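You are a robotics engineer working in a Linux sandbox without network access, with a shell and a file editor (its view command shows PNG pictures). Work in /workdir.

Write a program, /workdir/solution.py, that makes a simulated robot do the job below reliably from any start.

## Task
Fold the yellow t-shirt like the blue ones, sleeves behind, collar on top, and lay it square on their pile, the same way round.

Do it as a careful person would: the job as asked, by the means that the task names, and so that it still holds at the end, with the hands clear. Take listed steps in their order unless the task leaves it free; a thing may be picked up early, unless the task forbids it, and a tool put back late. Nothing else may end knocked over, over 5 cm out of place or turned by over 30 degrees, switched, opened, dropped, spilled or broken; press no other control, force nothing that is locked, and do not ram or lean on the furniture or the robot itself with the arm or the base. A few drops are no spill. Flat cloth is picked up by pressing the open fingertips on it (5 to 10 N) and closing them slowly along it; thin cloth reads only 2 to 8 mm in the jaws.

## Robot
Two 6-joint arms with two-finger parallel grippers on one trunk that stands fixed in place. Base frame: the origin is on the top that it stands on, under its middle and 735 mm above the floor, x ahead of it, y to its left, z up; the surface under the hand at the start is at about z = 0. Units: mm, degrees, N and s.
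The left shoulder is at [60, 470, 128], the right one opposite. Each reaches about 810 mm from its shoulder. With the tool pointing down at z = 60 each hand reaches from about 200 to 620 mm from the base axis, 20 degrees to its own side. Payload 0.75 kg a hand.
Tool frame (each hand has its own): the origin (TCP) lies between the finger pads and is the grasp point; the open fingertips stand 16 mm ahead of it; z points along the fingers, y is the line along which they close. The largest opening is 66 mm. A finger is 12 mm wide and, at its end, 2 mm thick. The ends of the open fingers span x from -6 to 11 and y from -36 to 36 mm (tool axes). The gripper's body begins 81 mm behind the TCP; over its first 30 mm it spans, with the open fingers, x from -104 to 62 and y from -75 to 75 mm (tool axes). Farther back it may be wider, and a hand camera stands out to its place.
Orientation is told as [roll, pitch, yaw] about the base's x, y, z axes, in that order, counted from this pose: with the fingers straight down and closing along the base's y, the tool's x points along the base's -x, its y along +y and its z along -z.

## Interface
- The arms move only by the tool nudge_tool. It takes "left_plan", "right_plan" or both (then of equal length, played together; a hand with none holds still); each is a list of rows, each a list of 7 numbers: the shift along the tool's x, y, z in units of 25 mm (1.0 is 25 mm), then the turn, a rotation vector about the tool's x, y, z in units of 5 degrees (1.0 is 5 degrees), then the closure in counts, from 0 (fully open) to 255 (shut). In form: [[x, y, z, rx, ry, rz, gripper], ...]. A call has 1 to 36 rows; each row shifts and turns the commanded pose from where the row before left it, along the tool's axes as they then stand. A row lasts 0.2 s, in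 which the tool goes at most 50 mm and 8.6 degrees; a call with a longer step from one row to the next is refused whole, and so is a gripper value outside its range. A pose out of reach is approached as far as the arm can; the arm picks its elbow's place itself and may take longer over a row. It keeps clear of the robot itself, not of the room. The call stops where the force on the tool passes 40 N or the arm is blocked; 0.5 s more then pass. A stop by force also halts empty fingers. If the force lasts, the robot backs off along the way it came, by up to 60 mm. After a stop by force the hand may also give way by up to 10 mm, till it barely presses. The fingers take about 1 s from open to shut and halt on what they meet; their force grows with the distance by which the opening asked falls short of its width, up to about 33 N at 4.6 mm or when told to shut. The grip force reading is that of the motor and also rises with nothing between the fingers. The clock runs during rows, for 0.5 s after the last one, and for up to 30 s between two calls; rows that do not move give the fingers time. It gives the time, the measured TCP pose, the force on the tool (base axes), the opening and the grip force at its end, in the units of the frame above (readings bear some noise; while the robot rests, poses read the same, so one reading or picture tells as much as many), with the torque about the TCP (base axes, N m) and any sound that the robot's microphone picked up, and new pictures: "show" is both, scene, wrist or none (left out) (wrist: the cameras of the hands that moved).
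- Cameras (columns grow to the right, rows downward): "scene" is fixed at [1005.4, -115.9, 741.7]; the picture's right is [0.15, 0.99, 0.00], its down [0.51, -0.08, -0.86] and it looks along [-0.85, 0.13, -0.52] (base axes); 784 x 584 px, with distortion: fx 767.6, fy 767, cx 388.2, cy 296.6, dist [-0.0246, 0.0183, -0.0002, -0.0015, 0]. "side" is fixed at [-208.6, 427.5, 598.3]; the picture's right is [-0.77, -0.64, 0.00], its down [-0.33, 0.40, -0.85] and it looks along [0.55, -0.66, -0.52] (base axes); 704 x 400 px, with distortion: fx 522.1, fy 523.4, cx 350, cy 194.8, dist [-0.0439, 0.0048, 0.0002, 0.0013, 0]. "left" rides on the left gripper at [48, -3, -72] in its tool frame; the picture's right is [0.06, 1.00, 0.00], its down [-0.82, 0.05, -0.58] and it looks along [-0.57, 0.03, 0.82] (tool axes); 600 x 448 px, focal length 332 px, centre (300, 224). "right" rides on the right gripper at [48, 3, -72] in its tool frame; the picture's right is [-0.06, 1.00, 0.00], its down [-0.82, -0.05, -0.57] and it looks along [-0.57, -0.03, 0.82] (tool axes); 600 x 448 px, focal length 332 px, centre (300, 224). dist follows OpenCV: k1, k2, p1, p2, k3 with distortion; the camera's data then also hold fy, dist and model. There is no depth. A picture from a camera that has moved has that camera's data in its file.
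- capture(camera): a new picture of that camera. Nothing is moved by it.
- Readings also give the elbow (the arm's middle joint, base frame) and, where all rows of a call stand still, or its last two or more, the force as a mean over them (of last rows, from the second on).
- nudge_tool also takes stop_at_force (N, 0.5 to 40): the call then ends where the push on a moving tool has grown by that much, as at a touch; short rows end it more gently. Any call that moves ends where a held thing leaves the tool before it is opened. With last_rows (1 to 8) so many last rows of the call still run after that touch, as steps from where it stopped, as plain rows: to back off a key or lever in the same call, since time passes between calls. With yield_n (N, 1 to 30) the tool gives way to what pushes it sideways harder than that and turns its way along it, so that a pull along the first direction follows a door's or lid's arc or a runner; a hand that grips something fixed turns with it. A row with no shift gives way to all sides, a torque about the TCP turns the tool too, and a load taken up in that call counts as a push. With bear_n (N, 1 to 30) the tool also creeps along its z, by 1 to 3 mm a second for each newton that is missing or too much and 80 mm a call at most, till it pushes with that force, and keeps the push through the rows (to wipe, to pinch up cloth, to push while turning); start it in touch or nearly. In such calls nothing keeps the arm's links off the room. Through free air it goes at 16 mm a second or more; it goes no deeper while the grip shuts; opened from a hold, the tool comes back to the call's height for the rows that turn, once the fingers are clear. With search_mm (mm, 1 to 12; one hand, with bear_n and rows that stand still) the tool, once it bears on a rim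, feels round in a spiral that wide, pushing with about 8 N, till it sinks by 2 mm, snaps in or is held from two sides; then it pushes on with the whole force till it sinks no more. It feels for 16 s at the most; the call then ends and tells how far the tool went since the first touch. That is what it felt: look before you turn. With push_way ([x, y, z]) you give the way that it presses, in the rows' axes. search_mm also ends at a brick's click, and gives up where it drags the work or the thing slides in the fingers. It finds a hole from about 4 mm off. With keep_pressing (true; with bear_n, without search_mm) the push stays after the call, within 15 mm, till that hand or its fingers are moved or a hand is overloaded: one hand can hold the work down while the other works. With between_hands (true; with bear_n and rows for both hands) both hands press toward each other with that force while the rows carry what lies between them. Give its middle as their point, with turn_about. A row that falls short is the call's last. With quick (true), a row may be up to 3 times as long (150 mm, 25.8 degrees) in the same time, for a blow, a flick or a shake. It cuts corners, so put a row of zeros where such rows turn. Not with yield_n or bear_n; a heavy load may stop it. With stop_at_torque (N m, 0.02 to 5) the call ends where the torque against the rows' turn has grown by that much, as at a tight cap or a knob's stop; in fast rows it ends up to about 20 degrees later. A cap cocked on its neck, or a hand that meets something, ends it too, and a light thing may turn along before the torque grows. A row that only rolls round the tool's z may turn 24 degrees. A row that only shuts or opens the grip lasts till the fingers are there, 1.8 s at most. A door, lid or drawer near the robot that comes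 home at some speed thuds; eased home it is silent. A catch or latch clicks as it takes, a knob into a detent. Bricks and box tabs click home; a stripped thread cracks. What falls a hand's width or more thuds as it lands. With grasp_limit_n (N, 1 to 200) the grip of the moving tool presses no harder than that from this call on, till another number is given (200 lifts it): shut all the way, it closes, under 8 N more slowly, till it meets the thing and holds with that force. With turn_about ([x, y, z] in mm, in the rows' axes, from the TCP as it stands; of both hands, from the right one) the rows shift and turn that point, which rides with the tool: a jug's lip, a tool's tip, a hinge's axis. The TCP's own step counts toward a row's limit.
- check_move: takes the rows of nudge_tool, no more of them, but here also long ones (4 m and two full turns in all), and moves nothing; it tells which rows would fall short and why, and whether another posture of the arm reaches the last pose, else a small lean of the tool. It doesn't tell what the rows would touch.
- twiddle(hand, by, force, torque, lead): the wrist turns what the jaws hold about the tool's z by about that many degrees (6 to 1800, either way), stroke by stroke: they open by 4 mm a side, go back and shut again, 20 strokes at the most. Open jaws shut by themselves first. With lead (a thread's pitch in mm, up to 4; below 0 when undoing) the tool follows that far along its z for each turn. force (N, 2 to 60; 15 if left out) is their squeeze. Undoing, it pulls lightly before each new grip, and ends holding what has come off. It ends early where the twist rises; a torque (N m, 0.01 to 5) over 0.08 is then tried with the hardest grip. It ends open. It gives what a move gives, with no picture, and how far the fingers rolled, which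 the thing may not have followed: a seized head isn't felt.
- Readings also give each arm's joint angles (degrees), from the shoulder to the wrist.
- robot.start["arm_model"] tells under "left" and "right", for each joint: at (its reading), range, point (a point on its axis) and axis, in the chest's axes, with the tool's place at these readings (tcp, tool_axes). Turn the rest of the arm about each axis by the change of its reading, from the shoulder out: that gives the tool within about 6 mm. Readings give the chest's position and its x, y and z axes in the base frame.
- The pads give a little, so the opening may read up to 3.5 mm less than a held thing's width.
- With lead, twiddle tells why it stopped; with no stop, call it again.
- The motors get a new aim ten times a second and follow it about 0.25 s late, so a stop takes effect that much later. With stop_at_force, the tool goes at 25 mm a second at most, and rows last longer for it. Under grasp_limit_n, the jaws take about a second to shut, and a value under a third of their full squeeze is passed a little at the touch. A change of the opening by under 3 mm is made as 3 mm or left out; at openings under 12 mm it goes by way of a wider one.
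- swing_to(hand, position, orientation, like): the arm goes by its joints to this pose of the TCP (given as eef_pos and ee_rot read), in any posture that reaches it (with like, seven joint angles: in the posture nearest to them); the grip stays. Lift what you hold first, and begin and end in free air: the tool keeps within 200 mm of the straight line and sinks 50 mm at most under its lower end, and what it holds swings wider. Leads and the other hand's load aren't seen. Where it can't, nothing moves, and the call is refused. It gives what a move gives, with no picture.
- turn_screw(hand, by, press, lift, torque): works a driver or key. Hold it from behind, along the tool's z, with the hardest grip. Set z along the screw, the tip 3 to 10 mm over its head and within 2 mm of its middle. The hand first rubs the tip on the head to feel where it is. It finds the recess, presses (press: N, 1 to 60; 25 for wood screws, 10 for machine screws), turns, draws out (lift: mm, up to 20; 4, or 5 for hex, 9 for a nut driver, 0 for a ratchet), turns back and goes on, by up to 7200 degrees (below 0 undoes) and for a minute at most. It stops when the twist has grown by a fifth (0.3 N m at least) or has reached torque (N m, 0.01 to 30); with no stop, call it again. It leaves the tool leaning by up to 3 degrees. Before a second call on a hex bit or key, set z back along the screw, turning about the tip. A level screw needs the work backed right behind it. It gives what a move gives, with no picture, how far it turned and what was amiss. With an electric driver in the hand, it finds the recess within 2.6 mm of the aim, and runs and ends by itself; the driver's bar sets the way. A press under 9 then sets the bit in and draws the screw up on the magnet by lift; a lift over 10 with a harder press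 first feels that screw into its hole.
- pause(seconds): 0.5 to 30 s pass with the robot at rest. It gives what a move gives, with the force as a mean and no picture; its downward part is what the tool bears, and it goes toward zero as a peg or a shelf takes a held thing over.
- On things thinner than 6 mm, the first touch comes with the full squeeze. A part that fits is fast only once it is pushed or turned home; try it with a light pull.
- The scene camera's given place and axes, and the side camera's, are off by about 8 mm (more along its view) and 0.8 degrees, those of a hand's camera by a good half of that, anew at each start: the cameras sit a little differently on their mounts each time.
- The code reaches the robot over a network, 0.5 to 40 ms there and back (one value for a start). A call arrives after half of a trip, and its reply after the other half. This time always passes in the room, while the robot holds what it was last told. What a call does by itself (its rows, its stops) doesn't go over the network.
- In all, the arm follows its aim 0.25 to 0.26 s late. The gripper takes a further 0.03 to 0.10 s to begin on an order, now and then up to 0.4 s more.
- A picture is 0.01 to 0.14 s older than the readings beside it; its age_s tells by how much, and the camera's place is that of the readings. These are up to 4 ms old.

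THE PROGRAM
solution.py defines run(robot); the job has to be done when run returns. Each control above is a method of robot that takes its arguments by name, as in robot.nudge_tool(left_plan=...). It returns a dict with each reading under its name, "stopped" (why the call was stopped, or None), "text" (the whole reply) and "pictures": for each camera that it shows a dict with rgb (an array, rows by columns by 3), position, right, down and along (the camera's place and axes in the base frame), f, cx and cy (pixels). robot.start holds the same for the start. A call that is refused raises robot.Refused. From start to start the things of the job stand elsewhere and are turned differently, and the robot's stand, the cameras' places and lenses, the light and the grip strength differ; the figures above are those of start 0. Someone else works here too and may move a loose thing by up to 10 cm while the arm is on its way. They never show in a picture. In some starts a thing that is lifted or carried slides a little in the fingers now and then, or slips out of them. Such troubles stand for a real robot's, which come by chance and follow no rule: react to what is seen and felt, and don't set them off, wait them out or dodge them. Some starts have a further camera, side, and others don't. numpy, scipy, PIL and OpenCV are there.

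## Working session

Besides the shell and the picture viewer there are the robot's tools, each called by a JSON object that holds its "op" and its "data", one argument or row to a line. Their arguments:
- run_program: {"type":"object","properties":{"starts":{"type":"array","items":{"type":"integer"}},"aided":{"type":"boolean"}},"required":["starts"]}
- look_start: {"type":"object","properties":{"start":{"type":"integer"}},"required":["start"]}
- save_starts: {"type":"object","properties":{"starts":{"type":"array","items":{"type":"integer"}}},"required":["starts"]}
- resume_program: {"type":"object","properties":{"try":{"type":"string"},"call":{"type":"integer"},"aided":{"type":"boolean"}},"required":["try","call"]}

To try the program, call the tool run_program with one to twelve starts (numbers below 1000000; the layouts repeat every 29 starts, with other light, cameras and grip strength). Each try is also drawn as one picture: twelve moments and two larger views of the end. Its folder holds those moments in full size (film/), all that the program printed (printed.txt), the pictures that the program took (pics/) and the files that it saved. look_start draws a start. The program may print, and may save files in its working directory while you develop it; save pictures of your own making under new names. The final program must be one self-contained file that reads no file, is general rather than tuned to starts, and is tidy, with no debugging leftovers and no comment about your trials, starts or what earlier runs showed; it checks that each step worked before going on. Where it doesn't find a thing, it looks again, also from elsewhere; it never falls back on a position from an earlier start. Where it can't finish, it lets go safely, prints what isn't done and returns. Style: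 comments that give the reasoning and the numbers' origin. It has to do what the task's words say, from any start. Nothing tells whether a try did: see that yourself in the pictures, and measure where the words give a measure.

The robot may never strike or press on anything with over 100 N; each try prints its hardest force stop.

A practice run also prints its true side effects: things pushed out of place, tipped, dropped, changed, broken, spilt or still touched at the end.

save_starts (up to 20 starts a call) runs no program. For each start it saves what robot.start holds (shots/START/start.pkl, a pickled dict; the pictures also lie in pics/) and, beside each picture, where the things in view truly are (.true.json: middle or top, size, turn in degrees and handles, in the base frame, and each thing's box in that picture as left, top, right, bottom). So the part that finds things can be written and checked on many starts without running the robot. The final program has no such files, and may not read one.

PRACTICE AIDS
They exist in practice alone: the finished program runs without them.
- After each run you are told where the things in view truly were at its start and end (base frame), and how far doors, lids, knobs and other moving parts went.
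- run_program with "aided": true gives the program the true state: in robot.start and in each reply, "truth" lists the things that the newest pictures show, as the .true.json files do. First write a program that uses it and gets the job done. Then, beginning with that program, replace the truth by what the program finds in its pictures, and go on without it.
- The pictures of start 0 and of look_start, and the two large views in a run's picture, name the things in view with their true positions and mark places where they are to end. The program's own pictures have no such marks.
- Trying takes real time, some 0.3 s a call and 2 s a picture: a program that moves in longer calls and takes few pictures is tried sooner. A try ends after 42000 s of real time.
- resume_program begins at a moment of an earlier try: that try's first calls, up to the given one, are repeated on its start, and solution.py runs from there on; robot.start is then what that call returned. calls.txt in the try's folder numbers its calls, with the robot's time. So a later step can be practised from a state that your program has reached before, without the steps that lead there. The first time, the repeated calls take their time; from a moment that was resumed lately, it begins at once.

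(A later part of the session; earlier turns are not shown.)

```bash
cd /workdir && ls && wc -l src/*.py dev/*.py && cat src/a_arm.py
```

```text
__pycache__
cal
dev
pics
runs
shots
solution.py
src
src_v1
src_v2
start0
view
   327 src/a_arm.py
   258 src/b_see.py
   106 src/c_move.py
   262 src/d_grip.py
   223 src/e_spread.py
   117 src/f_fold.py
    85 src/g_pile.py
  1449 dev/_all.py
    42 dev/ba0.py
    21 dev/ba1.py
    50 dev/ba2.py
    14 dev/crop.py
    44 dev/design.py
    33 dev/design2.py
    22 dev/e1.py
    52 dev/e10.py
    38 dev/e11.py
    14 dev/e12.py
    18 dev/e13.py
    18 dev/e2.py
    15 dev/e3.py
    17 dev/e4.py
    30 dev/e5.py
    46 dev/e6.py
    93 dev/e7.py
    30 dev/e8.py
    18 dev/e9.py
    20 dev/fake.py
    71 dev/harness.py
    11 dev/lay.py
    95 dev/lib0.py
    17 dev/load.py
    15 dev/mont.py
    53 dev/nominal.py
    14 dev/sheet0.py
    17 dev/show.py
    17 dev/t1.py
    15 dev/t2.py
    27 dev/tab.py
    18 dev/zoom.py
  3832 total
import itertools

import cv2
import numpy as np
from scipy import ndimage
from scipy.optimize import least_squares
from scipy.spatial.transform import Rotation

HANDS = ("left", "right")
SIDE = {"left": 1, "right": -1}
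OTHER = {"left": "right", "right": "left"}
UP = np.array([0.0, 0.0, 1.0])


# ---------------------------------------------------------------- geometry

def unit(v):
    v = np.asarray(v, float)
    return v / max(np.linalg.norm(v), 1e-9)


def heading(degrees):
    return np.array([np.cos(np.radians(degrees)), np.sin(np.radians(degrees))])


def bearing(v):
    return np.degrees(np.arctan2(v[1], v[0]))


def across(v):
    """The level vector a quarter turn to the left of v."""
    return np.array([-v[1], v[0]])


def at(xy, z=0.0):
    return np.array([xy[0], xy[1], z], float)


def turn(axis, degrees):
    """Rotation matrices about an axis."""
    x, y, z = unit(axis)
    k = np.array([[0, -z, y], [z, 0, -x], [-y, x, 0]])
    a = np.radians(degrees)[..., None, None]
    return np.eye(3) + np.sin(a) * k + (1 - np.cos(a)) * (k @ k)


def turn_between(a, b):
    """Rotation vector (degrees, in a's axes) that takes the frame a to b."""
    return Rotation.from_matrix(a.T @ b).as_rotvec(degrees=True)


def blend(a, b, t):
    """The frame that lies the fraction t of the way from a to b."""
    return a @ Rotation.from_rotvec(turn_between(a, b) * t, degrees=True).as_matrix()


# -------------------------------------------------------------- kinematics
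# Link lengths and joint ranges are those of robot.start["arm_model"].

UPPER_ARM, FOREARM, WRIST_TO_TCP = 306.0, 300.0, 199.7
UPPER_ARM_CRANK = 11.22       # degrees that the elbow stands ahead of the upright at reading 0
TIP = 16.0                    # fingertips ahead of the TCP
X, Y, Z = np.eye(3)
FINGERS_DOWN = np.diag([-1.0, 1.0, -1.0])


def shoulder(hand):
    return np.array([60.0, 470.0 * SIDE[hand], 128.0])


def chain(hand, q):
    """Elbow, wrist, TCP and tool axes at the six joint angles q (or at many of them)."""
    s, q = SIDE[hand], np.moveaxis(q, -1, 0)
    swing = turn(Z, -s * q[0])
    fore = swing @ turn(Y, q[1] + q[2] - 90)
    elbow = shoulder(hand) + UPPER_ARM * (swing @ turn(Y, q[1] + UPPER_ARM_CRANK))[..., 2]
    wrist = elbow + FOREARM * fore[..., 0]
    g = fore @ turn(X, -s * q[3]) @ turn(Y, q[4]) @ turn(X, -s * q[5])
    return elbow, wrist, wrist + WRIST_TO_TCP * g[..., 0], g[..., ::-1] * [-1, 1, 1]


def forward(hand, q):
    return chain(hand, q)[2:]


def inverse(hand, p, axes):
    """Joint angles for tool poses, elbow up and wrist bent downward. A pose beyond the
    arm's length gives an elbow angle under its range, by a degree for each mm."""
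    s = SIDE[hand]
    w = np.moveaxis(p - WRIST_TO_TCP * axes[..., 2] - shoulder(hand), -1, 0)
    out, dist = np.hypot(w[0], w[1]), np.linalg.norm(w, axis=0)
    cosine = (UPPER_ARM ** 2 + dist ** 2 - FOREARM ** 2) / (2 * UPPER_ARM * dist)
    upper = np.arctan2(w[2], out) + np.arccos(np.clip(cosine, -1, 1))
    fore = np.degrees(np.arctan2(w[2] - UPPER_ARM * np.sin(upper), out - UPPER_ARM * np.cos(upper)))
    q1 = 90 - np.degrees(upper) - UPPER_ARM_CRANK
    q2 = 90 - q1 - fore - np.maximum(0.0, dist - UPPER_ARM - FOREARM)
    g = turn(Y, fore) @ turn(Z, -bearing(w)) @ (axes[..., ::-1] * [1, 1, -1])
    roll, bend, spin = np.degrees([np.arctan2(g[..., 1, 0], -g[..., 2, 0]), np.arccos(np.clip(g[..., 0, 0], -1, 1)),
                                   np.arctan2(g[..., 0, 1], g[..., 0, 2])])
    return np.stack([-s * bearing(w), q1, q2, -s * roll, bend, -s * spin], -1)


# The joint ranges that are used: the elbow to 22 degrees (10 mm short of straight), the
# forearm's roll to 110 (beyond, the hand is upside down), the wrist's bend down to 12
# (where its two rolls line up).
USABLE_RANGE = np.array([[-175, 175], [-104, 70], [22, 178], [-110, 110], [12, 126], [-175, 175]])


def slack(q):
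    """Degrees to the nearest end of a joint's usable range."""
    return np.minimum(q - USABLE_RANGE[:, 0], USABLE_RANGE[:, 1] - q).min(-1)


# The hand as balls in the tool frame (x, y, z, radius): fingers, the rail that they run
# on (75 mm to each side), the motor (to x = -104), the camera and the wrist.
HAND_BALLS = np.array([[0, 0, -5, 22], [0, 22, -45, 24], [0, -22, -45, 24], [0, 50, -98, 28],
                       [0, -50, -98, 28], [0, 0, -105, 40], [-68, 0, -105, 38], [52, 0, -85, 32],
                       [0, 0, -155, 42], [0, 0, -200, 45]], float)


def arm_balls(hand, q):
    """Balls (x, y, z, radius) that cover the moving arm: the hand's first, the upper arm's five last."""
    elbow, wrist, p, axes = chain(hand, q)
    centres = [p + axes @ ball[:3] for ball in HAND_BALLS]
    centres += [wrist + (elbow - wrist) * t for t in np.linspace(0.17, 1, 6)]
    centres += [elbow + (shoulder(hand) - elbow) * t for t in np.linspace(0.2, 1, 5)]
    centres = np.stack(centres, -2)
    radii = np.r_[HAND_BALLS[:, 3], [42] * 6, [45] * 5]
    return np.concatenate([centres, np.broadcast_to(radii[:, None], centres.shape[:-1] + (1,))], -1)


def gap(a, b):
    """Least distance of each set of balls in a from the one set b."""
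    squares = (a[..., :3] ** 2).sum(-1)[..., None] + (b[:, :3] ** 2).sum(-1) - 2 * a[..., :3] @ b[:, :3].T
    return (np.sqrt(np.abs(squares)) - a[..., 3:] - b[:, 3]).min((-1, -2))


# The trunk is a pole on a round foot; each arm stands on a plate.
POLE_FOOT, ARM_PLATE = 45.0, 110.0
POLE_BALLS = np.array([[0, 0, 20, 60]] + [[0, 0, z, 42] for z in range(60, 700, 35)] + [[20, 0, 740, 70]], float)
BASE_BALLS = np.array([[60, y, z, r] for y in (470, -470) for z, r in ((-30, 110), (60, 75), (125, 65))], float)
FIXED_BALLS = np.vstack([POLE_BALLS, BASE_BALLS])

# A hand camera's place and its axes (right, down, along) in the tool frame.
CAMERA_PLACE = {hand: np.array([48.0, -3.0 * SIDE[hand], -72.0]) for hand in HANDS}
CAMERA_AXES = {hand: Rotation.from_matrix(np.transpose(
    [[0.06 * s, 1, 0], [-0.82, 0.05 * s, -0.575], [-0.57, 0.03 * s, 0.82]])).as_matrix() for hand, s in SIDE.items()}


def camera_pose(hand, place, target, top):
    """The tool pose that puts the camera at a place, looking at a target, with the
    picture's top toward the compass bearing top."""
    along = unit(np.subtract(target, place))
    down = -unit(at(heading(top)) - along * (at(heading(top)) @ along))
    axes = np.c_[np.cross(down, along), down, along] @ CAMERA_AXES[hand].T
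    return place - axes @ CAMERA_PLACE[hand], axes


class Trouble(Exception):
    """A step did not work out; the caller lets go and looks again."""


class Arms:
    """Moves the hands by their true poses: the readings plus each joint's zero error."""

    def __init__(self, robot):
        self.robot = robot
        self.state = robot.start
        self.zero_error = {hand: np.zeros(6) for hand in HANDS}
        self.mount_error = {hand: np.zeros(6) for hand in HANDS}
        self.closure = {hand: 0 for hand in HANDS}

    def read_pose(self, hand):
        axes = Rotation.from_euler("xyz", self.state[hand + "_ee_rot"], degrees=True).as_matrix()
        return np.array(self.state[hand + "_eef_pos"], float), axes @ FINGERS_DOWN

    def joints(self, hand):
        return inverse(hand, *self.read_pose(hand)) + self.zero_error[hand]

    def pose(self, hand):
        return forward(hand, self.joints(hand))

    def width(self, hand):
        return self.state[hand + "_width"]

    def rows(self, hand, path, closure):
        """Rows that lead along a path of true joint angles. They start from the measured
        pose, so that sag and friction never add up from one call to the next."""
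        p, axes = self.read_pose(hand)
        rows = []
        for q, count in zip(path, np.broadcast_to(closure, len(path))):
            new_p, new_axes = forward(hand, q - self.zero_error[hand])
            step = np.r_[axes.T @ (new_p - p) / 25, turn_between(axes, new_axes) / 5]
            rows.append([float(v) for v in step] + [int(count)])
            p, axes = new_p, new_axes
        return rows

    def call(self, rows, **options):
        """Plays rows, 36 to a call. Tells whether they all ran."""
        for first in range(0, len(next(iter(rows.values()))), 36):
            plans = {hand + "_plan": plan[first:first + 36] for hand, plan in rows.items()}
            self.state = self.robot.nudge_tool(**plans, **options)
            for hand in rows:
                self.closure[hand] = plans[hand + "_plan"][-1][6]
            if self.state["stopped"] or "out of reach" in self.state["text"]:
                return False
        return True

    def met_something(self):
        """Whether the last call ended on a force or a blocked arm."""
        return any(word in (self.state["stopped"] or "") for word in ("force", "block"))

    def play(self, paths, closure=None, step=45.0, **options):
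        """Moves hands together through lists of joint angles. Rows are put in between
        where a step would be longer than step mm or than a row's 8.6 degrees."""
        paths = {hand: [self.joints(hand)] + list(path) for hand, path in paths.items()}
        fine = {hand: [] for hand in paths}
        for i in range(len(next(iter(paths.values()))) - 1):
            for parts in itertools.count(1):
                legs = {hand: np.linspace(path[i], path[i + 1], parts + 1) for hand, path in paths.items()}
                poses = [[forward(hand, q) for q in leg] for hand, leg in legs.items()]
                if all(np.linalg.norm(b[0] - a[0]) <= step and np.linalg.norm(turn_between(a[1], b[1])) <= 8.0
                       for leg in poses for a, b in zip(leg, leg[1:])):
                    break
            for hand, leg in legs.items():
                fine[hand].extend(leg[1:])
        closure = closure or {}
        return self.call({hand: self.rows(hand, path, closure.get(hand, self.closure[hand]))
                          for hand, path in fine.items()}, **options)

    def line(self, goals, step=40.0, **options):
        """Moves hands together on straight lines to tool poses."""
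        now = {hand: self.pose(hand) for hand in goals}
        parts = int(max(max(np.linalg.norm(p - now[hand][0]) / step,
                            np.linalg.norm(turn_between(now[hand][1], axes)) / 7.5)
                        for hand, (p, axes) in goals.items())) + 1
        return self.play({hand: [inverse(hand, now[hand][0] + (p - now[hand][0]) * t, blend(now[hand][1], axes, t))
                                 for t in np.linspace(0, 1, parts + 1)[1:]]
                          for hand, (p, axes) in goals.items()}, **options)

    def still(self, closures, count=1, **options):
        """Rows that stand still and only set the fingers."""
        return self.call({hand: [[0.0] * 6 + [int(c)] for c in np.broadcast_to(closure, count)]
                          for hand, closure in closures.items()}, **options)

    def shoot(self, hand):
        return View(self, hand, self.robot.capture(camera=hand)["pictures"][hand])


class View:
    """One picture of a hand camera, with the joint angles at which it was taken."""

    def __init__(self, arms, hand, picture):
        self.hand, self.rgb, self.f = hand, np.asarray(picture["rgb"]), picture["f"]
        self.centre = np.array([picture["cx"], picture["cy"]]) - 0.5
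        self.read = {h: inverse(h, *arms.read_pose(h)) for h in HANDS}
        p, axes = forward(hand, self.read[hand])
        given = Rotation.from_matrix(np.transpose([picture[k] for k in ("right", "down", "along")])).as_matrix()
        self.mount = axes.T @ (picture["position"] - p), axes.T @ given
        self.locate(arms.zero_error[hand], arms.mount_error[hand])

    def locate(self, zero_error, mount_error):
        p, axes = forward(self.hand, self.read[self.hand] + zero_error)
        self.place = p + axes @ (self.mount[0] + mount_error[:3])
        self.axes = axes @ self.mount[1] @ Rotation.from_rotvec(mount_error[3:], degrees=True).as_matrix()

    def pixels(self, points):
        local = (points - self.place) @ self.axes
        return local[..., :2] / np.maximum(local[..., 2:], 1.0) * self.f + self.centre

    def rays(self, pixels):
        """Unit rays in the camera's own axes."""
        rays = np.c_[(pixels - self.centre) / self.f, np.ones(len(pixels))]
        return rays / np.linalg.norm(rays, axis=1, keepdims=True)


# ------------------------------------------------------------- calibration

def match_views(views):
    """SIFT matches between all pairs of views: the two views' numbers and the two rays."""
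    sift = cv2.SIFT_create(1500, contrastThreshold=0.012)
    found = []
    for view in views:
        # The arms move from view to view, so nothing on them or at their outline may count.
        allowed = cv2.erode(view.clear.astype(np.uint8), np.ones((11, 11), np.uint8))
        points, looks = sift.detectAndCompute(cv2.cvtColor(view.rgb, cv2.COLOR_RGB2GRAY), allowed)
        found.append(None if len(points) < 10 else
                     (view.rays(np.array([k.pt for k in points])), np.sqrt(looks / looks.sum(1, keepdims=True))))
    matches = []
    for i, j in itertools.combinations([i for i, f in enumerate(found) if f], 2):
        alike = found[i][1] @ found[j][1].T
        best = alike.argmax(1)
        second, first = np.sqrt(np.maximum(2 - 2 * np.partition(alike, -2, axis=1)[:, -2:], 0)).T
        good = np.flatnonzero((first < 0.75 * second) & (alike.argmax(0)[best] == np.arange(len(best))))
        # At most 60 a pair, so that two nearly equal views do not outvote the rest.
        good = good[np.argsort((first / (second + 1e-9))[good])[:60]]
        matches += [(i, j, found[i][0][k], found[j][0][best[k]]) for k in good]
    return [np.array(column) for column in zip(*matches)]


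def calibrate(arms, views):
    """Finds the joints' zero errors and the cameras' mounting errors: with the right ones,
    the two rays to a thing seen in two views meet. Returns the share of matches that do."""
    first, second, rays_a, rays_b = match_views(views)

    def misses(x):
        for view in views:
            view.locate(*x.reshape(2, 2, 6)[HANDS.index(view.hand)])
        places, axes = np.array([v.place for v in views]), np.array([v.axes for v in views])
        a, b = np.einsum("nij,nj->ni", axes[first], rays_a), np.einsum("nij,nj->ni", axes[second], rays_b)
        base = places[second] - places[first]
        na, nb = np.cross(base, a), np.cross(base, b)
        return views[0].f * (na * b).sum(1) / np.sqrt((na ** 2).sum(1) + (nb ** 2).sum(1) + 1e-6)

    # Expected sizes: the tool is said to be off by some mm and 2 to 6 degrees, which leaves
    # little to the big joints; a camera's mount by some 4 mm and half a degree.
    spread = np.tile([1.0, 0.6, 0.6, 2, 2, 2, 3, 3, 3, 0.4, 0.4, 0.4], 2)
    x = np.zeros(24)
    for tolerance in np.repeat([20, 8, 3, 1.5], 4):      # pixels; false matches drop out as it narrows
        miss = misses(x)
        slope = np.stack([(misses(x + 1e-3 * e) - miss) / 1e-3 for e in np.eye(24)], 1)
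        # Matches of one view share its joints' play, so they count as if good to 3 pixels only.
        weighted = slope.T / (1 + (miss / tolerance) ** 2) ** 2 / 3.0 ** 2
        x -= np.linalg.solve(weighted @ slope + np.diag(spread ** -2.0), weighted @ miss + x / spread ** 2)
    for hand, (zero_error, mount_error) in zip(HANDS, x.reshape(2, 2, 6)):
        arms.zero_error[hand], arms.mount_error[hand] = zero_error, mount_error
    return np.mean(np.abs(misses(x)) < 1.5)
```

```bash
cd /workdir && cat src/b_see.py src/c_move.py
```

```text
# ------------------------------------------------------------------ seeing
# Everything is read from a top view of the table that is put together from hand pictures.

CELL = 2.0                                   # mm a cell of the top view
MAP_X, MAP_Y = np.arange(-220, 780, CELL), np.arange(-780, 780, CELL)
MAP_POINTS = np.stack(np.broadcast_arrays(MAP_X[:, None], MAP_Y[None, :]), -1)


def cells(xy):
    """(column, row) in the top view, as OpenCV counts them."""
    xy = np.asarray(xy, float)
    return np.stack([xy[..., 1] - MAP_Y[0], xy[..., 0] - MAP_X[0]], -1) / CELL


def places(cell):
    cell = np.asarray(cell, float)
    return np.stack([cell[..., 1] * CELL + MAP_X[0], cell[..., 0] * CELL + MAP_Y[0]], -1)


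def sample(grid, xy):
    """The top view's values at places on the table."""
    c = np.rint(cells(xy)).astype(int)
    return grid[np.clip(c[..., 1], 0, grid.shape[0] - 1), np.clip(c[..., 0], 0, grid.shape[1] - 1)]


def disc(radius):
    size = 2 * int(radius) + 1
    return cv2.getStructuringElement(cv2.MORPH_ELLIPSE, (size, size))


def largest_patch(mask):
    count, labels, stats, _ = cv2.connectedComponentsWithStats(mask.astype(np.uint8))
    return labels == 1 + np.argmax(stats[1:, cv2.CC_STAT_AREA]) if count > 1 else np.zeros(mask.shape, bool)


def own_fingers(views):
    """The pixels that a camera's own open fingers hide: those that stay dark in all views."""
    light = np.percentile([v.rgb.max(2) for v in views], 85, axis=0)
    dark = cv2.morphologyEx((light < 0.55 * np.median(light[:100])).astype(np.uint8), cv2.MORPH_OPEN, disc(3))
    mask = np.zeros_like(dark)
    middle = dark.shape[1] // 2
    for half in (np.s_[:, :middle], np.s_[:, middle:]):
        finger = np.zeros_like(dark)
        finger[half] = largest_patch(dark[half])
        if finger.any():
            cv2.fillConvexPoly(mask, cv2.convexHull(cv2.findNonZero(finger)), 1)
    return cv2.dilate(mask, disc(5)) > 0


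def mark_clear(arms, view, fingers):
    """Notes on the view which pixels no part of the robot can hide."""
    other = OTHER[view.hand]
    hidden = fingers.astype(np.uint8)
    for *centre, radius in arm_balls(other, view.read[other] + arms.zero_error[other]):
        depth = (centre - view.place) @ view.axes[:, 2]
        distance = np.linalg.norm(centre - view.place)
        if depth > 0.4 * distance:       # else it is far outside the picture
            cv2.circle(hidden, tuple(np.int32(view.pixels(np.array(centre)))),
                       int((radius + 12) * view.f * distance / depth ** 2), 1, -1)
    view.clear = hidden == 0


def mark_colours(view):
    """Notes on the view its colours as shares of the table's white, which takes out the
    colour cast, and which pixels show what. In such shares of red, green and blue the
    shirt is 1 : 0.88 : 0.44, its print 1 : 0.41 : 0.32 and the pile 0.5 : 0.73 : 1."""
    rgb = cv2.GaussianBlur(view.rgb.astype(np.float32), (0, 0), 0.6)
    low, high = rgb.min(2), rgb.max(2)
    pale = view.clear & (low > 0.68 * high)
    pale &= high >= np.percentile(high[pale], 50) if pale.any() else False
    view.colour = rgb / (np.median(rgb[pale], axis=0) if pale.any() else np.float32(200))
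    r, g, b = np.moveaxis(view.colour, -1, 0) + 0.02
    view.printed = (r > 1.6 * g) & (r > 0.25)
    warm = view.printed | (r > 0.97 * g) & (b < 0.72 * r) & (g > 1.25 * b) & (r > 0.12)
    # Other colours of the print and dark creases count where the shirt surrounds them.
    view.shirt = warm | ndimage.binary_fill_holes(warm) & ((b < 0.8 * g) | (b < 0.25))
    view.blue = (b > 1.35 * r) & (b > 1.12 * g)


def project(view, image, height, points=MAP_POINTS):
    """An image of the view laid on the level plane at this height, and how well each cell
    is seen: 0 where hidden, and the more, the nearer and the more from above."""
    points = np.dstack([points, np.full(points.shape[:2], height)])
    pixels = view.pixels(points).astype(np.float32)
    seen = cv2.remap(view.clear.astype(np.float32), pixels, None, cv2.INTER_LINEAR) > 0.99
    distance = np.linalg.norm(points - view.place, axis=2)
    quality = seen * (view.place[2] - height) / distance * (500.0 / distance) ** 2
    return cv2.remap(image.astype(np.float32), pixels, None, cv2.INTER_LINEAR), quality.astype(np.float32)


def top_view(views, height=2.0):
    """The colours of each cell from the view that sees it best, and whether any does."""
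    colour = np.zeros(MAP_POINTS.shape[:2] + (3,), np.float32)
    best = np.zeros(MAP_POINTS.shape[:2], np.float32)
    for view in views:
        laid, quality = project(view, view.colour, height)
        colour[quality > best] = laid[quality > best]
        best = np.maximum(best, quality)
    return colour, best > 0


def footprint(views, kind, height):
    """The cells that the shirt or the blue pile fills at this height. One picture shows a
    tall thing stretched away from the camera, so a cell counts only if no view sees past it."""
    found = np.zeros(MAP_POINTS.shape[:2], bool)
    bare = found.copy()
    for view in views:
        laid, quality = project(view, np.dstack([getattr(view, kind), view.shirt | view.blue]), height)
        found |= (quality > 0) & (laid[..., 0] > 0.5)
        bare |= (quality > 0) & (laid[..., 1] < 0.5)
    return largest_patch(cv2.morphologyEx(np.uint8(found & ~bare), cv2.MORPH_OPEN, disc(2)))


def area(mask):
    return mask.sum() * CELL ** 2


def signed_distance(mask):
    """Distance to a patch's edge, below zero inside it."""
    return (ndimage.distance_transform_edt(~mask) - ndimage.distance_transform_edt(mask)) * CELL


def rim(mask, spacing=3.0):
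    """A patch's outline as evenly spaced places, counter-clockwise seen from above."""
    points = places(max(cv2.findContours(np.uint8(mask), cv2.RETR_EXTERNAL, cv2.CHAIN_APPROX_NONE)[0], key=len)[:, 0])
    points = ndimage.gaussian_filter1d(points, 1.0, axis=0, mode="wrap")
    ring = np.vstack([points, points[:1]])
    along = np.r_[0, np.cumsum(np.linalg.norm(np.diff(ring, axis=0), axis=1))]
    return np.stack([np.interp(np.arange(0, along[-1], spacing), along, ring[:, k]) for k in (0, 1)], 1)


class Frame:
    """A garment's own axes on the table: u across it, v toward its collar."""

    def __init__(self, origin, forward):
        self.origin, self.v = np.asarray(origin, float), unit(forward)
        self.u = -across(self.v)

    def place(self, uv):
        return self.origin + np.asarray(uv, float) @ np.array([self.u, self.v])

    def local(self, xy):
        return (np.asarray(xy, float) - self.origin) @ np.array([self.u, self.v]).T

    def grid(self, width, length, spacing=CELL):
        """Places that cover a rectangle about the origin: rows along v, columns along u."""
        u, v = (np.arange(-size / 2, size / 2 + 1e-6, spacing) for size in (width, length))
        return self.place(np.stack(np.broadcast_arrays(u[None, :], v[:, None]), -1))


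class Block:
    """A roughly rectangular patch: its frame (v near forward), the width and length of its core,
    and how far it reaches to -u, -v, +u and +v."""

    def __init__(self, mask, forward=None):
        outline, inner = rim(mask), MAP_POINTS[mask]
        # Four times their angle is the same for all edges of a rectangle; odd bits cancel out.
        edges = np.radians(bearing((np.roll(outline, -12, axis=0) - outline).T))
        angle = np.angle(np.exp(4j * edges).sum()) / 4
        for _ in range(3):
            off = np.angle(np.exp(4j * (edges - angle))) / 4
            angle += np.average(off, weights=np.exp(-(off / 0.17) ** 2))
        ways = heading(np.degrees(angle) + np.arange(0, 360, 90)).T
        frame = Frame((0, 0), ways[np.argmax(np.std(inner @ ways.T, axis=0) if forward is None else ways @ forward)])
        core = []
        for along in frame.local(inner).T:
            # The core is where the patch is at least half as broad as it mostly is.
            counts, marks = np.histogram(along, np.arange(along.min() - 4, along.max() + 5, 1.0))
            counts = ndimage.gaussian_filter1d(counts.astype(float), 2.0)
            core.append(marks[np.flatnonzero(counts > np.percentile(counts, 70) / 2)[[0, -1]]] + 0.5)
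        self.frame = Frame(frame.place(np.mean(core, axis=1)), frame.v)
        self.width, self.length = np.ptp(core, axis=1)
        self.outline = self.frame.local(outline)
        self.reach = np.r_[-self.outline.min(0), self.outline.max(0)]
        self.fill = area(mask) / np.ptp(self.outline, axis=0).prod()

    def corner(self, side, end):
        return self.outline[np.argmax(self.outline @ [side, 1.2 * end])]


def fine_detail(image):
    """Light and dark lines some 3 to 8 cells wide, as shares of the brightness around them."""
    return cv2.GaussianBlur(image, (0, 0), 1.0) / (cv2.GaussianBlur(image, (0, 0), 4.0) + 0.02) - 1


def surface_height(views, points, heights):
    """The height at which the views, laid on these places, agree best on the weave and seams."""
    scores = []
    for height in heights:
        total, weight, own = 0.0, 0.0, 0.0
        for view in views:
            laid, quality = project(view, view.colour.sum(2), height, points)
            quality = cv2.erode(quality, disc(6))
            detail = np.tanh(fine_detail(laid) / 0.02) * quality
            total, own, weight = total + detail, own + detail ** 2, weight + quality
        scores.append((total ** 2 - own).sum() / ((weight ** 2).sum() + 1e-9))
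    return heights[np.argmax(ndimage.gaussian_filter1d(scores, 1.0))]


class Pile:
    """The blue pile's top: its frame, width, length and height. earlier: the pile as seen before."""

    def __init__(self, views, earlier=None):
        self.height = earlier.height if earlier else 30.0
        self.mask = footprint(views, "blue", self.height)
        if area(self.mask) < 100 ** 2:
            raise Trouble("the blue pile is not in view")
        top = Block(self.mask, earlier and earlier.frame.v)
        self.frame = top.frame
        if not earlier:
            self.height = surface_height(views, top.frame.grid(top.width - 45, top.length - 45), np.arange(22.0, 100, 3))
            self.mask = footprint(views, "blue", self.height)
            top = Block(self.mask)
            # The collar's rib and seams are the only lines on the top, so they tell its end.
            brightness = top_view(views, self.height)[0].sum(2)
            lines = fine_detail(sample(brightness, top.frame.grid(0.55 * top.width, top.length - 36))) ** 2
            third = len(lines) // 3
            self.frame = Frame(top.frame.origin, top.frame.v * np.sign(lines[-third:].mean() - lines[:third].mean()))
        # Below the top, the rounded edges bulge some 5 mm farther out.
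        self.width, self.length = top.reach[:2] + top.reach[2:] + 10
        tops = self.frame.grid(self.width - 50, self.length - 60, spacing=(self.width - 50) / 4).reshape(-1, 2)
        self.balls = np.c_[tops, np.full(len(tops), self.height - 22), np.full(len(tops), 28)]


def table_limits(views):
    """The table's least and greatest x and y: where its pale top falls off along a whole line."""
    colour, seen = top_view(views, 0.0)
    cloth = (colour.max(2) > 0.4) & ((colour[..., 2] > 1.2 * colour[..., 0]) | (colour[..., 0] > 1.5 * colour[..., 2]))
    pale = np.where(cv2.dilate(np.uint8(cloth), disc(4)), np.nan, colour.min(2) * seen)
    limits = np.zeros((2, 2))
    # The robot stands on the table, so the edges lie beyond the pole's foot and the arms' plates.
    for axis, (strip, along, inner) in enumerate([(pale[:, np.abs(MAP_Y) < 300], MAP_X, (-40, 300)),
                                                  (pale[MAP_X > 200].T, MAP_Y, (-550, 550))]):
        for end, outward in enumerate((-1, 1)):
            drop = np.nansum(np.clip(outward * (strip[:-4] - strip[4:]), 0, 0.25), axis=1)
            limits[end, axis] = along[2 + np.argmax(drop * (outward * (along[2:-2] - inner[end]) > 0))]
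    return limits


def free_room(xy):
    """How far places lie from the pole's foot and the arms' plates."""
    fixed = [((0, 0), POLE_FOOT)] + [(shoulder(hand)[:2], ARM_PLATE) for hand in HANDS]
    return np.min([np.linalg.norm(xy - np.array(centre), axis=-1) - radius for centre, radius in fixed], axis=0)


class Table:
    """What the hands and the cloth have to keep clear of."""

    def __init__(self, limits, pile, pushing=False):
        self.limits, self.pile = limits, pile
        self.balls = FIXED_BALLS if pushing else np.vstack([FIXED_BALLS, pile.balls])
        self.room = np.minimum(free_room(MAP_POINTS), ndimage.distance_transform_edt(~pile.mask) * CELL - 6)

    def inside(self, xy):
        """How far places lie inside the table's edges."""
        return np.minimum(xy - self.limits[0], self.limits[1] - xy).min(-1)


# ------------------------------------------------------------------ moving

# Poses (joint angles, the same for both arms) that spread each joint widely while the
# camera keeps the middle of the table in view: that tells the zero errors apart.
CALIBRATION_POSES = np.array([
    [40, 15, 65, 15, 105, -30], [85, 5, 50, -50, 110, -115], [75, -50, 140, -30, 45, -65],
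    [85, -30, 115, -50, 65, -60], [-30, -50, 140, 80, 110, 90], [-10, 5, 75, 75, 100, 120],
    [20, 15, 85, 60, 85, 125], [50, -30, 130, 35, 40, 100], [55, -35, 125, 50, 35, 125],
    [25, -60, 150, 65, 40, 140]], float)
# Poses from which the two cameras between them see the whole table past their fingers.
SURVEY_POSES = np.array([[69, -15, 77, -18, 83, -139], [50, -10, 77, -29, 97, -125]], float)
# Out of the way: over the table's end, fingers 300 mm up.
REST_POSE = np.array([15, -20, 90, 0, 95, 0], float)


def clearance(joints, floor):
    """The least room that the arms have: to each other, the robot's fixed parts, and a
    level floor at this height."""
    balls = {hand: arm_balls(hand, q) for hand, q in joints.items()}
    room = [gap(*balls.values())] if len(balls) > 1 else []
    for b in balls.values():
        room += [gap(b[:-5], FIXED_BALLS), (b[:-5, 2] - b[:-5, 3]).min() - floor]
    return min(room)


def travel(arms, goals, floor=110.0, retries=3):
    """Takes empty hands to joint angles through free air and opens them: straight there if that is
    clear, else one after the other, else by way of the rest pose."""
    now = {hand: arms.joints(hand) for hand in HANDS}
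    end = {**now, **goals}

    def resting(pose, hands):
        # The wrist may go on rolling toward its goal meanwhile.
        return {h: np.r_[REST_POSE[:5], (now[h][5] + end[h][5]) / 2] if h in hands else pose[h] for h in HANDS}

    routes = [[end]] + [[{**now, hand: end[hand]}, end] for hand in goals]
    routes += [[resting(now, goals), end]] + [[resting(now, HANDS), end]]
    routes += [[resting(now, HANDS), resting(end, [hand]), end] for hand in HANDS]

    def room(route):
        return min(clearance({h: a[h] + (b[h] - a[h]) * t for h in HANDS}, floor)
                   for a, b in zip([now] + route, route) for t in np.linspace(0, 1, 9))

    enough = min(15.0, clearance(now, floor) - 3, clearance(end, floor) - 3)
    route = next((r for r in routes if room(r) >= enough), None) or max(routes, key=room)
    moving = [h for h in HANDS if arms.closure[h] or any(np.abs(pose[h] - now[h]).max() > 0.5 for pose in route)]
    if moving and not arms.play({h: [pose[h] for pose in route] for h in moving}, {h: 0 for h in moving}):
        # Close to its body the robot bends the rows to keep clear; from there the way is planned anew.
        if arms.met_something() or not retries:
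            raise Trouble("an arm was stopped on its way")
        travel(arms, goals, floor, retries - 1)


class Eyes:
    """Takes the hand pictures."""

    def __init__(self, arms):
        self.arms = arms
        self.fingers = {}

    def mark(self, views):
        for hand in HANDS:
            if hand not in self.fingers:
                self.fingers[hand] = own_fingers([v for v in views if v.hand == hand])
        for view in views:
            mark_clear(self.arms, view, self.fingers[view.hand])
            mark_colours(view)
        return views

    def tour(self, poses, cameras=HANDS):
        views = []
        for goals in poses:
            travel(self.arms, goals)
            views += [self.arms.shoot(hand) for hand in cameras]
        return self.mark(views)

    def tour_round(self):
        return self.tour([{hand: q for hand in HANDS} for q in CALIBRATION_POSES])

    def calibrate(self):
        views = self.tour_round()
        calibrate(self.arms, views)
        return views

    def survey(self):
        return self.tour([{hand: q for hand in HANDS} for q in SURVEY_POSES])

    def inspect(self, xy):
        """Three pictures of a place from the nearer arm: from above and from two opposite sides."""
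        hand = min(HANDS, key=lambda h: np.linalg.norm(xy - shoulder(h)[:2]))
        aside = 170 * unit(across(xy - shoulder(hand)[:2]))
        poses = []
        for offset in (-aside, 0 * aside, aside):
            options = []
            for shift, height, top in itertools.product(((0, 0), (80, 0), (-80, 0), (0, 80), (0, -80)), (450, 390),
                                                        range(0, 360, 20)):
                # Aimed 70 mm beyond, the place shows where the gap between the fingers is wide.
                q = inverse(hand, *camera_pose(hand, at(xy + offset + shift, height), at(xy + 70 * heading(top)), top))
                cost = np.linalg.norm(shift) / 40 + (450 - height) / 60 + abs(q[5]) / 90 + abs(q[3]) / 90
                options.append((cost + 100 * (slack(q) < 5), q))
            options.sort(key=lambda option: option[0])
            goals = ({hand: q, OTHER[hand]: REST_POSE} for cost, q in options if cost < 100)
            poses += list(itertools.islice((goal for goal in goals if clearance(goal, 130) > 20), 1))
        return self.tour(poses, [hand])
```

```bash
cd /workdir && cat src/d_grip.py
```

```text
# ----------------------------------------------------------- fingertip paths

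SHUT = 255
LOOSE, FIRM, EXACT = 0.3, 4.0, 100.0       # how closely a stop's closing direction and pitch are kept


def stop(xy, z, closing, pitch=0.0, firmness=LOOSE, lean=0.0):
    """A point on a path of the fingertips. The fingers close along the compass bearing closing; with
    a pitch they also point that way, by so many degrees from straight down, with a lean to its left."""
    return np.array([xy[0], xy[1], z, closing, pitch, np.log(firmness), lean])


def stop_axes(point):
    return turn(Z, point[3] - 90) @ turn(X, point[4]) @ turn(Y, point[6]) @ FINGERS_DOWN


# How the tool may depart from a stop's axes to reach it: lean (about the closing direction,
# which keeps both tips level), pitch and roll, each with the hand either way round.
TILTS = (-70, -57, -45, -34, -24, -15, -7, 0, 7, 15, 24, 34, 45, 57, 70)
DEPARTURES = np.array(list(itertools.product(TILTS, TILTS, (-50, -25, 0, 25, 50))), float)
DEPARTURE_AXES = [turn(Y, DEPARTURES[:, 0]) @ turn(X, DEPARTURES[:, 1]) @ turn(Z, DEPARTURES[:, 2] + flip)
                  for flip in (0, 180)]
IMPOSSIBLE = 1000.0
FENCE_OUT, FENCE_UP = 70.0, 300.0


def short_of(value, wanted):
    return np.maximum(wanted - value, 0)


def postures(hand, point, table, other_arm):
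    """The best joint angles that bring the fingertips to a stop, and their costs."""
    found = []
    for departure in DEPARTURE_AXES:
        axes = stop_axes(point) @ departure
        q = inverse(hand, point[:3] - TIP * axes[..., 2], axes)
        cost = (DEPARTURES / 30) ** 2 @ [0.6 + abs(point[6]) / 5, np.exp(point[5]), np.exp(point[5])]
        # Near a straight elbow the joints' friction reads as tens of newtons and stops the arm.
        cost += (short_of(q[:, 2], 55) / 15) ** 2 + (short_of(slack(q), 12) / 6) ** 2 + IMPOSSIBLE * (slack(q) < 3)
        best = np.argsort(cost)[:160]
        found.append((q[best], cost[best]))
    q, cost = (np.concatenate(column) for column in zip(*found))
    balls = arm_balls(hand, q)[:, 1:-5]
    room, over_table = gap(balls, np.vstack([table.balls, other_arm])), (balls[..., 2] - balls[..., 3]).min(1)
    # Furniture or a railing may stand close by, so low down the arm stays over the table.
    fenced = np.maximum(table.inside(balls[..., :2]) + FENCE_OUT, balls[..., 2] - FENCE_UP) - balls[..., 3]
    room = np.minimum(room, fenced.min(1))
    cost += (short_of(room, 35) / 10) ** 2 + (short_of(over_table, 12) / 6) ** 2
    return q, cost + IMPOSSIBLE * ((room < 5) | (over_table < 0))


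def cheapest_path(hand, points, table, other_arm, start):
    """One posture for each point, chosen for the whole path at once (dynamic programming),
    so that no wrist joint runs into its end with the cloth in the hand."""
    stages = [postures(hand, point, table, balls) for point, balls in zip(points, other_arm)]
    if start is not None:
        stages[0] = start[None], np.zeros(1)
    total, back = stages[0][1], []
    for (before, _), (q, cost) in zip(stages, stages[1:]):
        change = (before ** 2).sum(1)[:, None] + (q ** 2).sum(1) - 2 * before @ q.T
        ways = total[:, None] + change / 20 ** 2 + IMPOSSIBLE * (change > 75 ** 2)
        back.append(ways.argmin(0))
        total = ways.min(0) + cost
    chosen = [total.argmin()]
    for pointers in back[::-1]:
        chosen.append(pointers[chosen[-1]])
    return np.array([q[i] for (q, _), i in zip(stages, chosen[::-1])]), total.min()


def tip_of(hand, q):
    p, axes = forward(hand, q)
    return p + TIP * axes[..., 2]


class Plan:
    """Joint paths that take one or both hands' fingertips through lists of stops, together.
    A hand without stops is taken to rest. start: the joint angles at the first stops, if given."""

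    def __init__(self, stops, table, start=None, spacing=40.0):
        self.stops = {hand: np.array(way) for hand, way in stops.items()}
        lengths = np.max([np.linalg.norm(np.diff(way[:, :5] * [1, 1, 1, 2, 2], axis=0), axis=1)
                          for way in self.stops.values()], axis=0)
        self.marks = np.r_[0, np.cumsum(np.maximum(np.ceil(lengths / spacing), 1))].astype(int)
        points = {hand: np.stack([np.interp(np.arange(self.marks[-1] + 1), self.marks, column) for column in way.T], 1)
                  for hand, way in self.stops.items()}
        self.cost = np.inf
        for order in itertools.permutations(stops):
            other = OTHER[order[0]]
            # The hand that is planned first leaves room for an upright other hand.
            others = [np.array([[*(p[:3] + UP * up), 40] for up in (50, 110, 180)]) for p in points[other]] \
                if other in stops else [arm_balls(other, REST_POSE)] * (self.marks[-1] + 1)
            paths, costs = {}, {}
            # If the second hand then finds no room, the first one gives way in a second round.
            for again in range(len(order)):
                if not again or IMPOSSIBLE <= costs[order[1]] and costs[order[0]] < IMPOSSIBLE:
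                    for hand in order:
                        paths[hand], costs[hand] = cheapest_path(hand, points[hand], table, others, start and start[hand])
                        others = arm_balls(hand, paths[hand])
            if sum(costs.values()) < self.cost:
                self.paths, self.cost = paths, sum(costs.values())
        self.done = 0

    def follow(self, arms, upto=-1, **options):
        """Moves on to the stop of that number. If cloth slips or a row falls a little short, the
        call ends early; the move then goes on from there, and the next look shows what came of it."""
        end = self.marks[upto]
        for _ in range(4):
            ahead = {hand: path[min(self.done + 1, end):end + 1] for hand, path in self.paths.items()}
            if arms.play(ahead, **options):
                self.done = end
                return
            if arms.met_something():
                break
            misses = np.max([np.linalg.norm(tip_of(hand, path[self.done:end + 1]) - tip_of(hand, arms.joints(hand)), axis=1)
                             for hand, path in self.paths.items()], axis=0)
            self.done += misses.argmin()
            if self.done == end and misses[-1] < 15:
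                return
        raise Trouble("a hand could not follow its path")

    def settle(self, arms, within=2.5):
        """Friction leaves the hands some mm short after a move; up to two more take that out."""
        goals = {hand: path[self.done] for hand, path in self.paths.items()}
        for _ in range(2):
            if max(np.linalg.norm(tip_of(h, q) - tip_of(h, arms.joints(h))) for h, q in goals.items()) > within:
                arms.play({hand: [q] for hand, q in goals.items()})


# ---------------------------------------------------------------- gripping

def closure_for(opening):
    return int(round(255 * (1 - opening / 66.0)))


HOVER = 110.0
PINCHED = 3       # the number of the stop at which a plan that begins with approach() has the cloth


def approach(xy, closing, z=0.0):
    """The stops down to a pinch, with both fingertips level."""
    return [stop(xy, z + up, closing, 0, firmness)
            for up, firmness in ((HOVER, FIRM), (35, EXACT), (14, EXACT), (3, EXACT))]


def withdrawal(xy, z, closing, pitch, away):
    """The stops at which cloth is let go and the fingers are drawn off it, by away (mm in x and y)
    as far as there is room for that."""
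    away = away * np.clip((free_room(xy + away) - 45) / 30, 0, 1)
    return [stop(xy, z, closing, pitch, FIRM), stop(xy + away, z + 35, closing, pitch, 1.0),
            stop(xy + away, z + HOVER - 10, closing, pitch * 0.6)]


LET_GO = -3       # the number of the stop at which a plan that ends with withdrawal() lets go
EMPTY = 1.0       # mm; shut fingers read less with nothing in them, and about 2 or more with cloth


class Bench:
    """The robot at its table, with what it saw there last."""

    def __init__(self, robot):
        self.arms = Arms(robot)
        self.eyes = Eyes(self.arms)
        self.table = self.mask = self.outline = self.printed = self.height = None

    def get_ready(self):
        views = self.eyes.calibrate() + self.eyes.survey()
        close = self.eyes.inspect(Pile(views).frame.origin)
        self.table = Table(table_limits(views[-4:]), Pile(close))

    def look(self, height=4.0, views=None):
        """Finds the shirt, whose outline lies at this height, and the pile, which may have been moved."""
        views = views or self.eyes.survey()
        if area(footprint(views, "shirt", height)) < 90 ** 2:
            views = views + self.eyes.tour_round()
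        self.mask, self.height = footprint(views, "shirt", height), height
        if area(self.mask) < 90 ** 2:
            raise Trouble("the yellow shirt is not in view")
        self.outline, self.printed = rim(self.mask), footprint(views, "printed", height)
        pile = self.table.pile
        if area(footprint(views, "blue", pile.height)) > 0.9 * area(pile.mask):
            self.table = Table(self.table.limits, Pile(views, pile))

    def face_up(self):
        return area(self.printed) > 35 ** 2

    def plan(self, ways, spacing=25.0, table=None):
        """The cheapest way to share one or two lists of stops between the hands."""
        return min((Plan(dict(zip(hands, ways)), table or self.table, spacing=spacing)
                    for hands in itertools.permutations(HANDS, len(ways))), key=lambda plan: plan.cost)

    def unlike(self, hand, xy):
        """The share of the surroundings of a place that this hand's camera sees otherwise than at
        the last look. Near the outline the cloth's thickness misleads, so that is left out."""
        view, = self.eyes.mark([self.arms.shoot(hand)])
        seen, quality = project(view, view.shirt, self.height)
        judged = (quality > 0) & (np.linalg.norm(MAP_POINTS - xy, axis=2) < 70) & (np.abs(signed_distance(self.mask)) > 12)
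        return ((seen > 0.5) != self.mask)[judged].sum() / max(judged.sum(), 500)

    def pinch(self, plan, opening, force=6.0):
        """Presses the open fingertips on the cloth, as the task says, and closes them."""
        if plan.cost >= IMPOSSIBLE:
            raise Trouble("the shirt is out of reach")
        arms = self.arms
        travel(arms, {hand: plan.paths[hand][0] if hand in plan.paths else REST_POSE for hand in HANDS}, HOVER - 10)
        if max(self.unlike(hand, way[0, :2]) for hand, way in plan.stops.items()) > 0.3:
            raise Trouble("the shirt has been moved")
        ajar = {hand: closure_for(opening) for hand in plan.paths}
        plan.follow(arms, 1, closure=ajar)
        plan.follow(arms, 2)
        plan.settle(arms)
        plan.follow(arms, PINCHED)
        bearing_down = {"bear_n": force} if force else {}
        arms.still(ajar, 2, **bearing_down)
        arms.still({hand: SHUT for hand in ajar}, **bearing_down)
        if min(arms.width(hand) for hand in ajar) < EMPTY:
            raise Trouble("a pinch came up empty")

    def lay_down(self, plan, opening=22.0):
        """Goes on to the plan's end. The fingers open only a little, so that they do not sweep the cloth."""
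        plan.follow(self.arms, LET_GO)
        plan.settle(self.arms, 4.0)
        self.arms.still({hand: closure_for(opening) for hand in plan.paths})
        plan.follow(self.arms)

    def let_go(self):
        """After a trouble: lowers what the hands still hold, opens them and lifts them clear."""
        arms = self.arms

        def level(hands, z):
            goals = {}
            for hand in hands:
                p, axes = arms.pose(hand)
                goal = at(p, z + self.table.pile.height * (sample(self.table.room, p[:2]) < 30))
                if slack(inverse(hand, goal, axes)) > -10:
                    goals[hand] = goal, axes
            return goals and arms.line(goals)

        shut = [hand for hand in HANDS if arms.closure[hand] == SHUT]
        level([hand for hand in shut if arms.pose(hand)[0][2] > 120 and arms.width(hand) >= EMPTY], 80.0)
        if shut:
            arms.still({hand: closure_for(25) for hand in shut})
        level([hand for hand in HANDS if arms.pose(hand)[0][2] < HOVER], HOVER + TIP)


def tips(arms):
    return {hand: tip_of(hand, arms.joints(hand)) for hand in HANDS}


def pull_taut(arms, widest, force=5.0):
    """Draws the hands apart, in turn, until the cloth between them pulls back. Returns their distance."""
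    for hand in itertools.islice(itertools.cycle(HANDS), 8):
        before = tips(arms)
        outward = unit(at(before[hand] - before[OTHER[hand]]))
        way = [float(v) for v in outward @ arms.pose(hand)[1]]
        arms.still({hand: SHUT}, 12, bear_n=force, push_way=way)
        after = tips(arms)
        apart = np.linalg.norm(after["left"] - after["right"])
        if (after[hand] - before[hand]) @ outward < 8 or apart > widest or min(map(arms.width, HANDS)) < EMPTY / 2:
            break
    return apart
```

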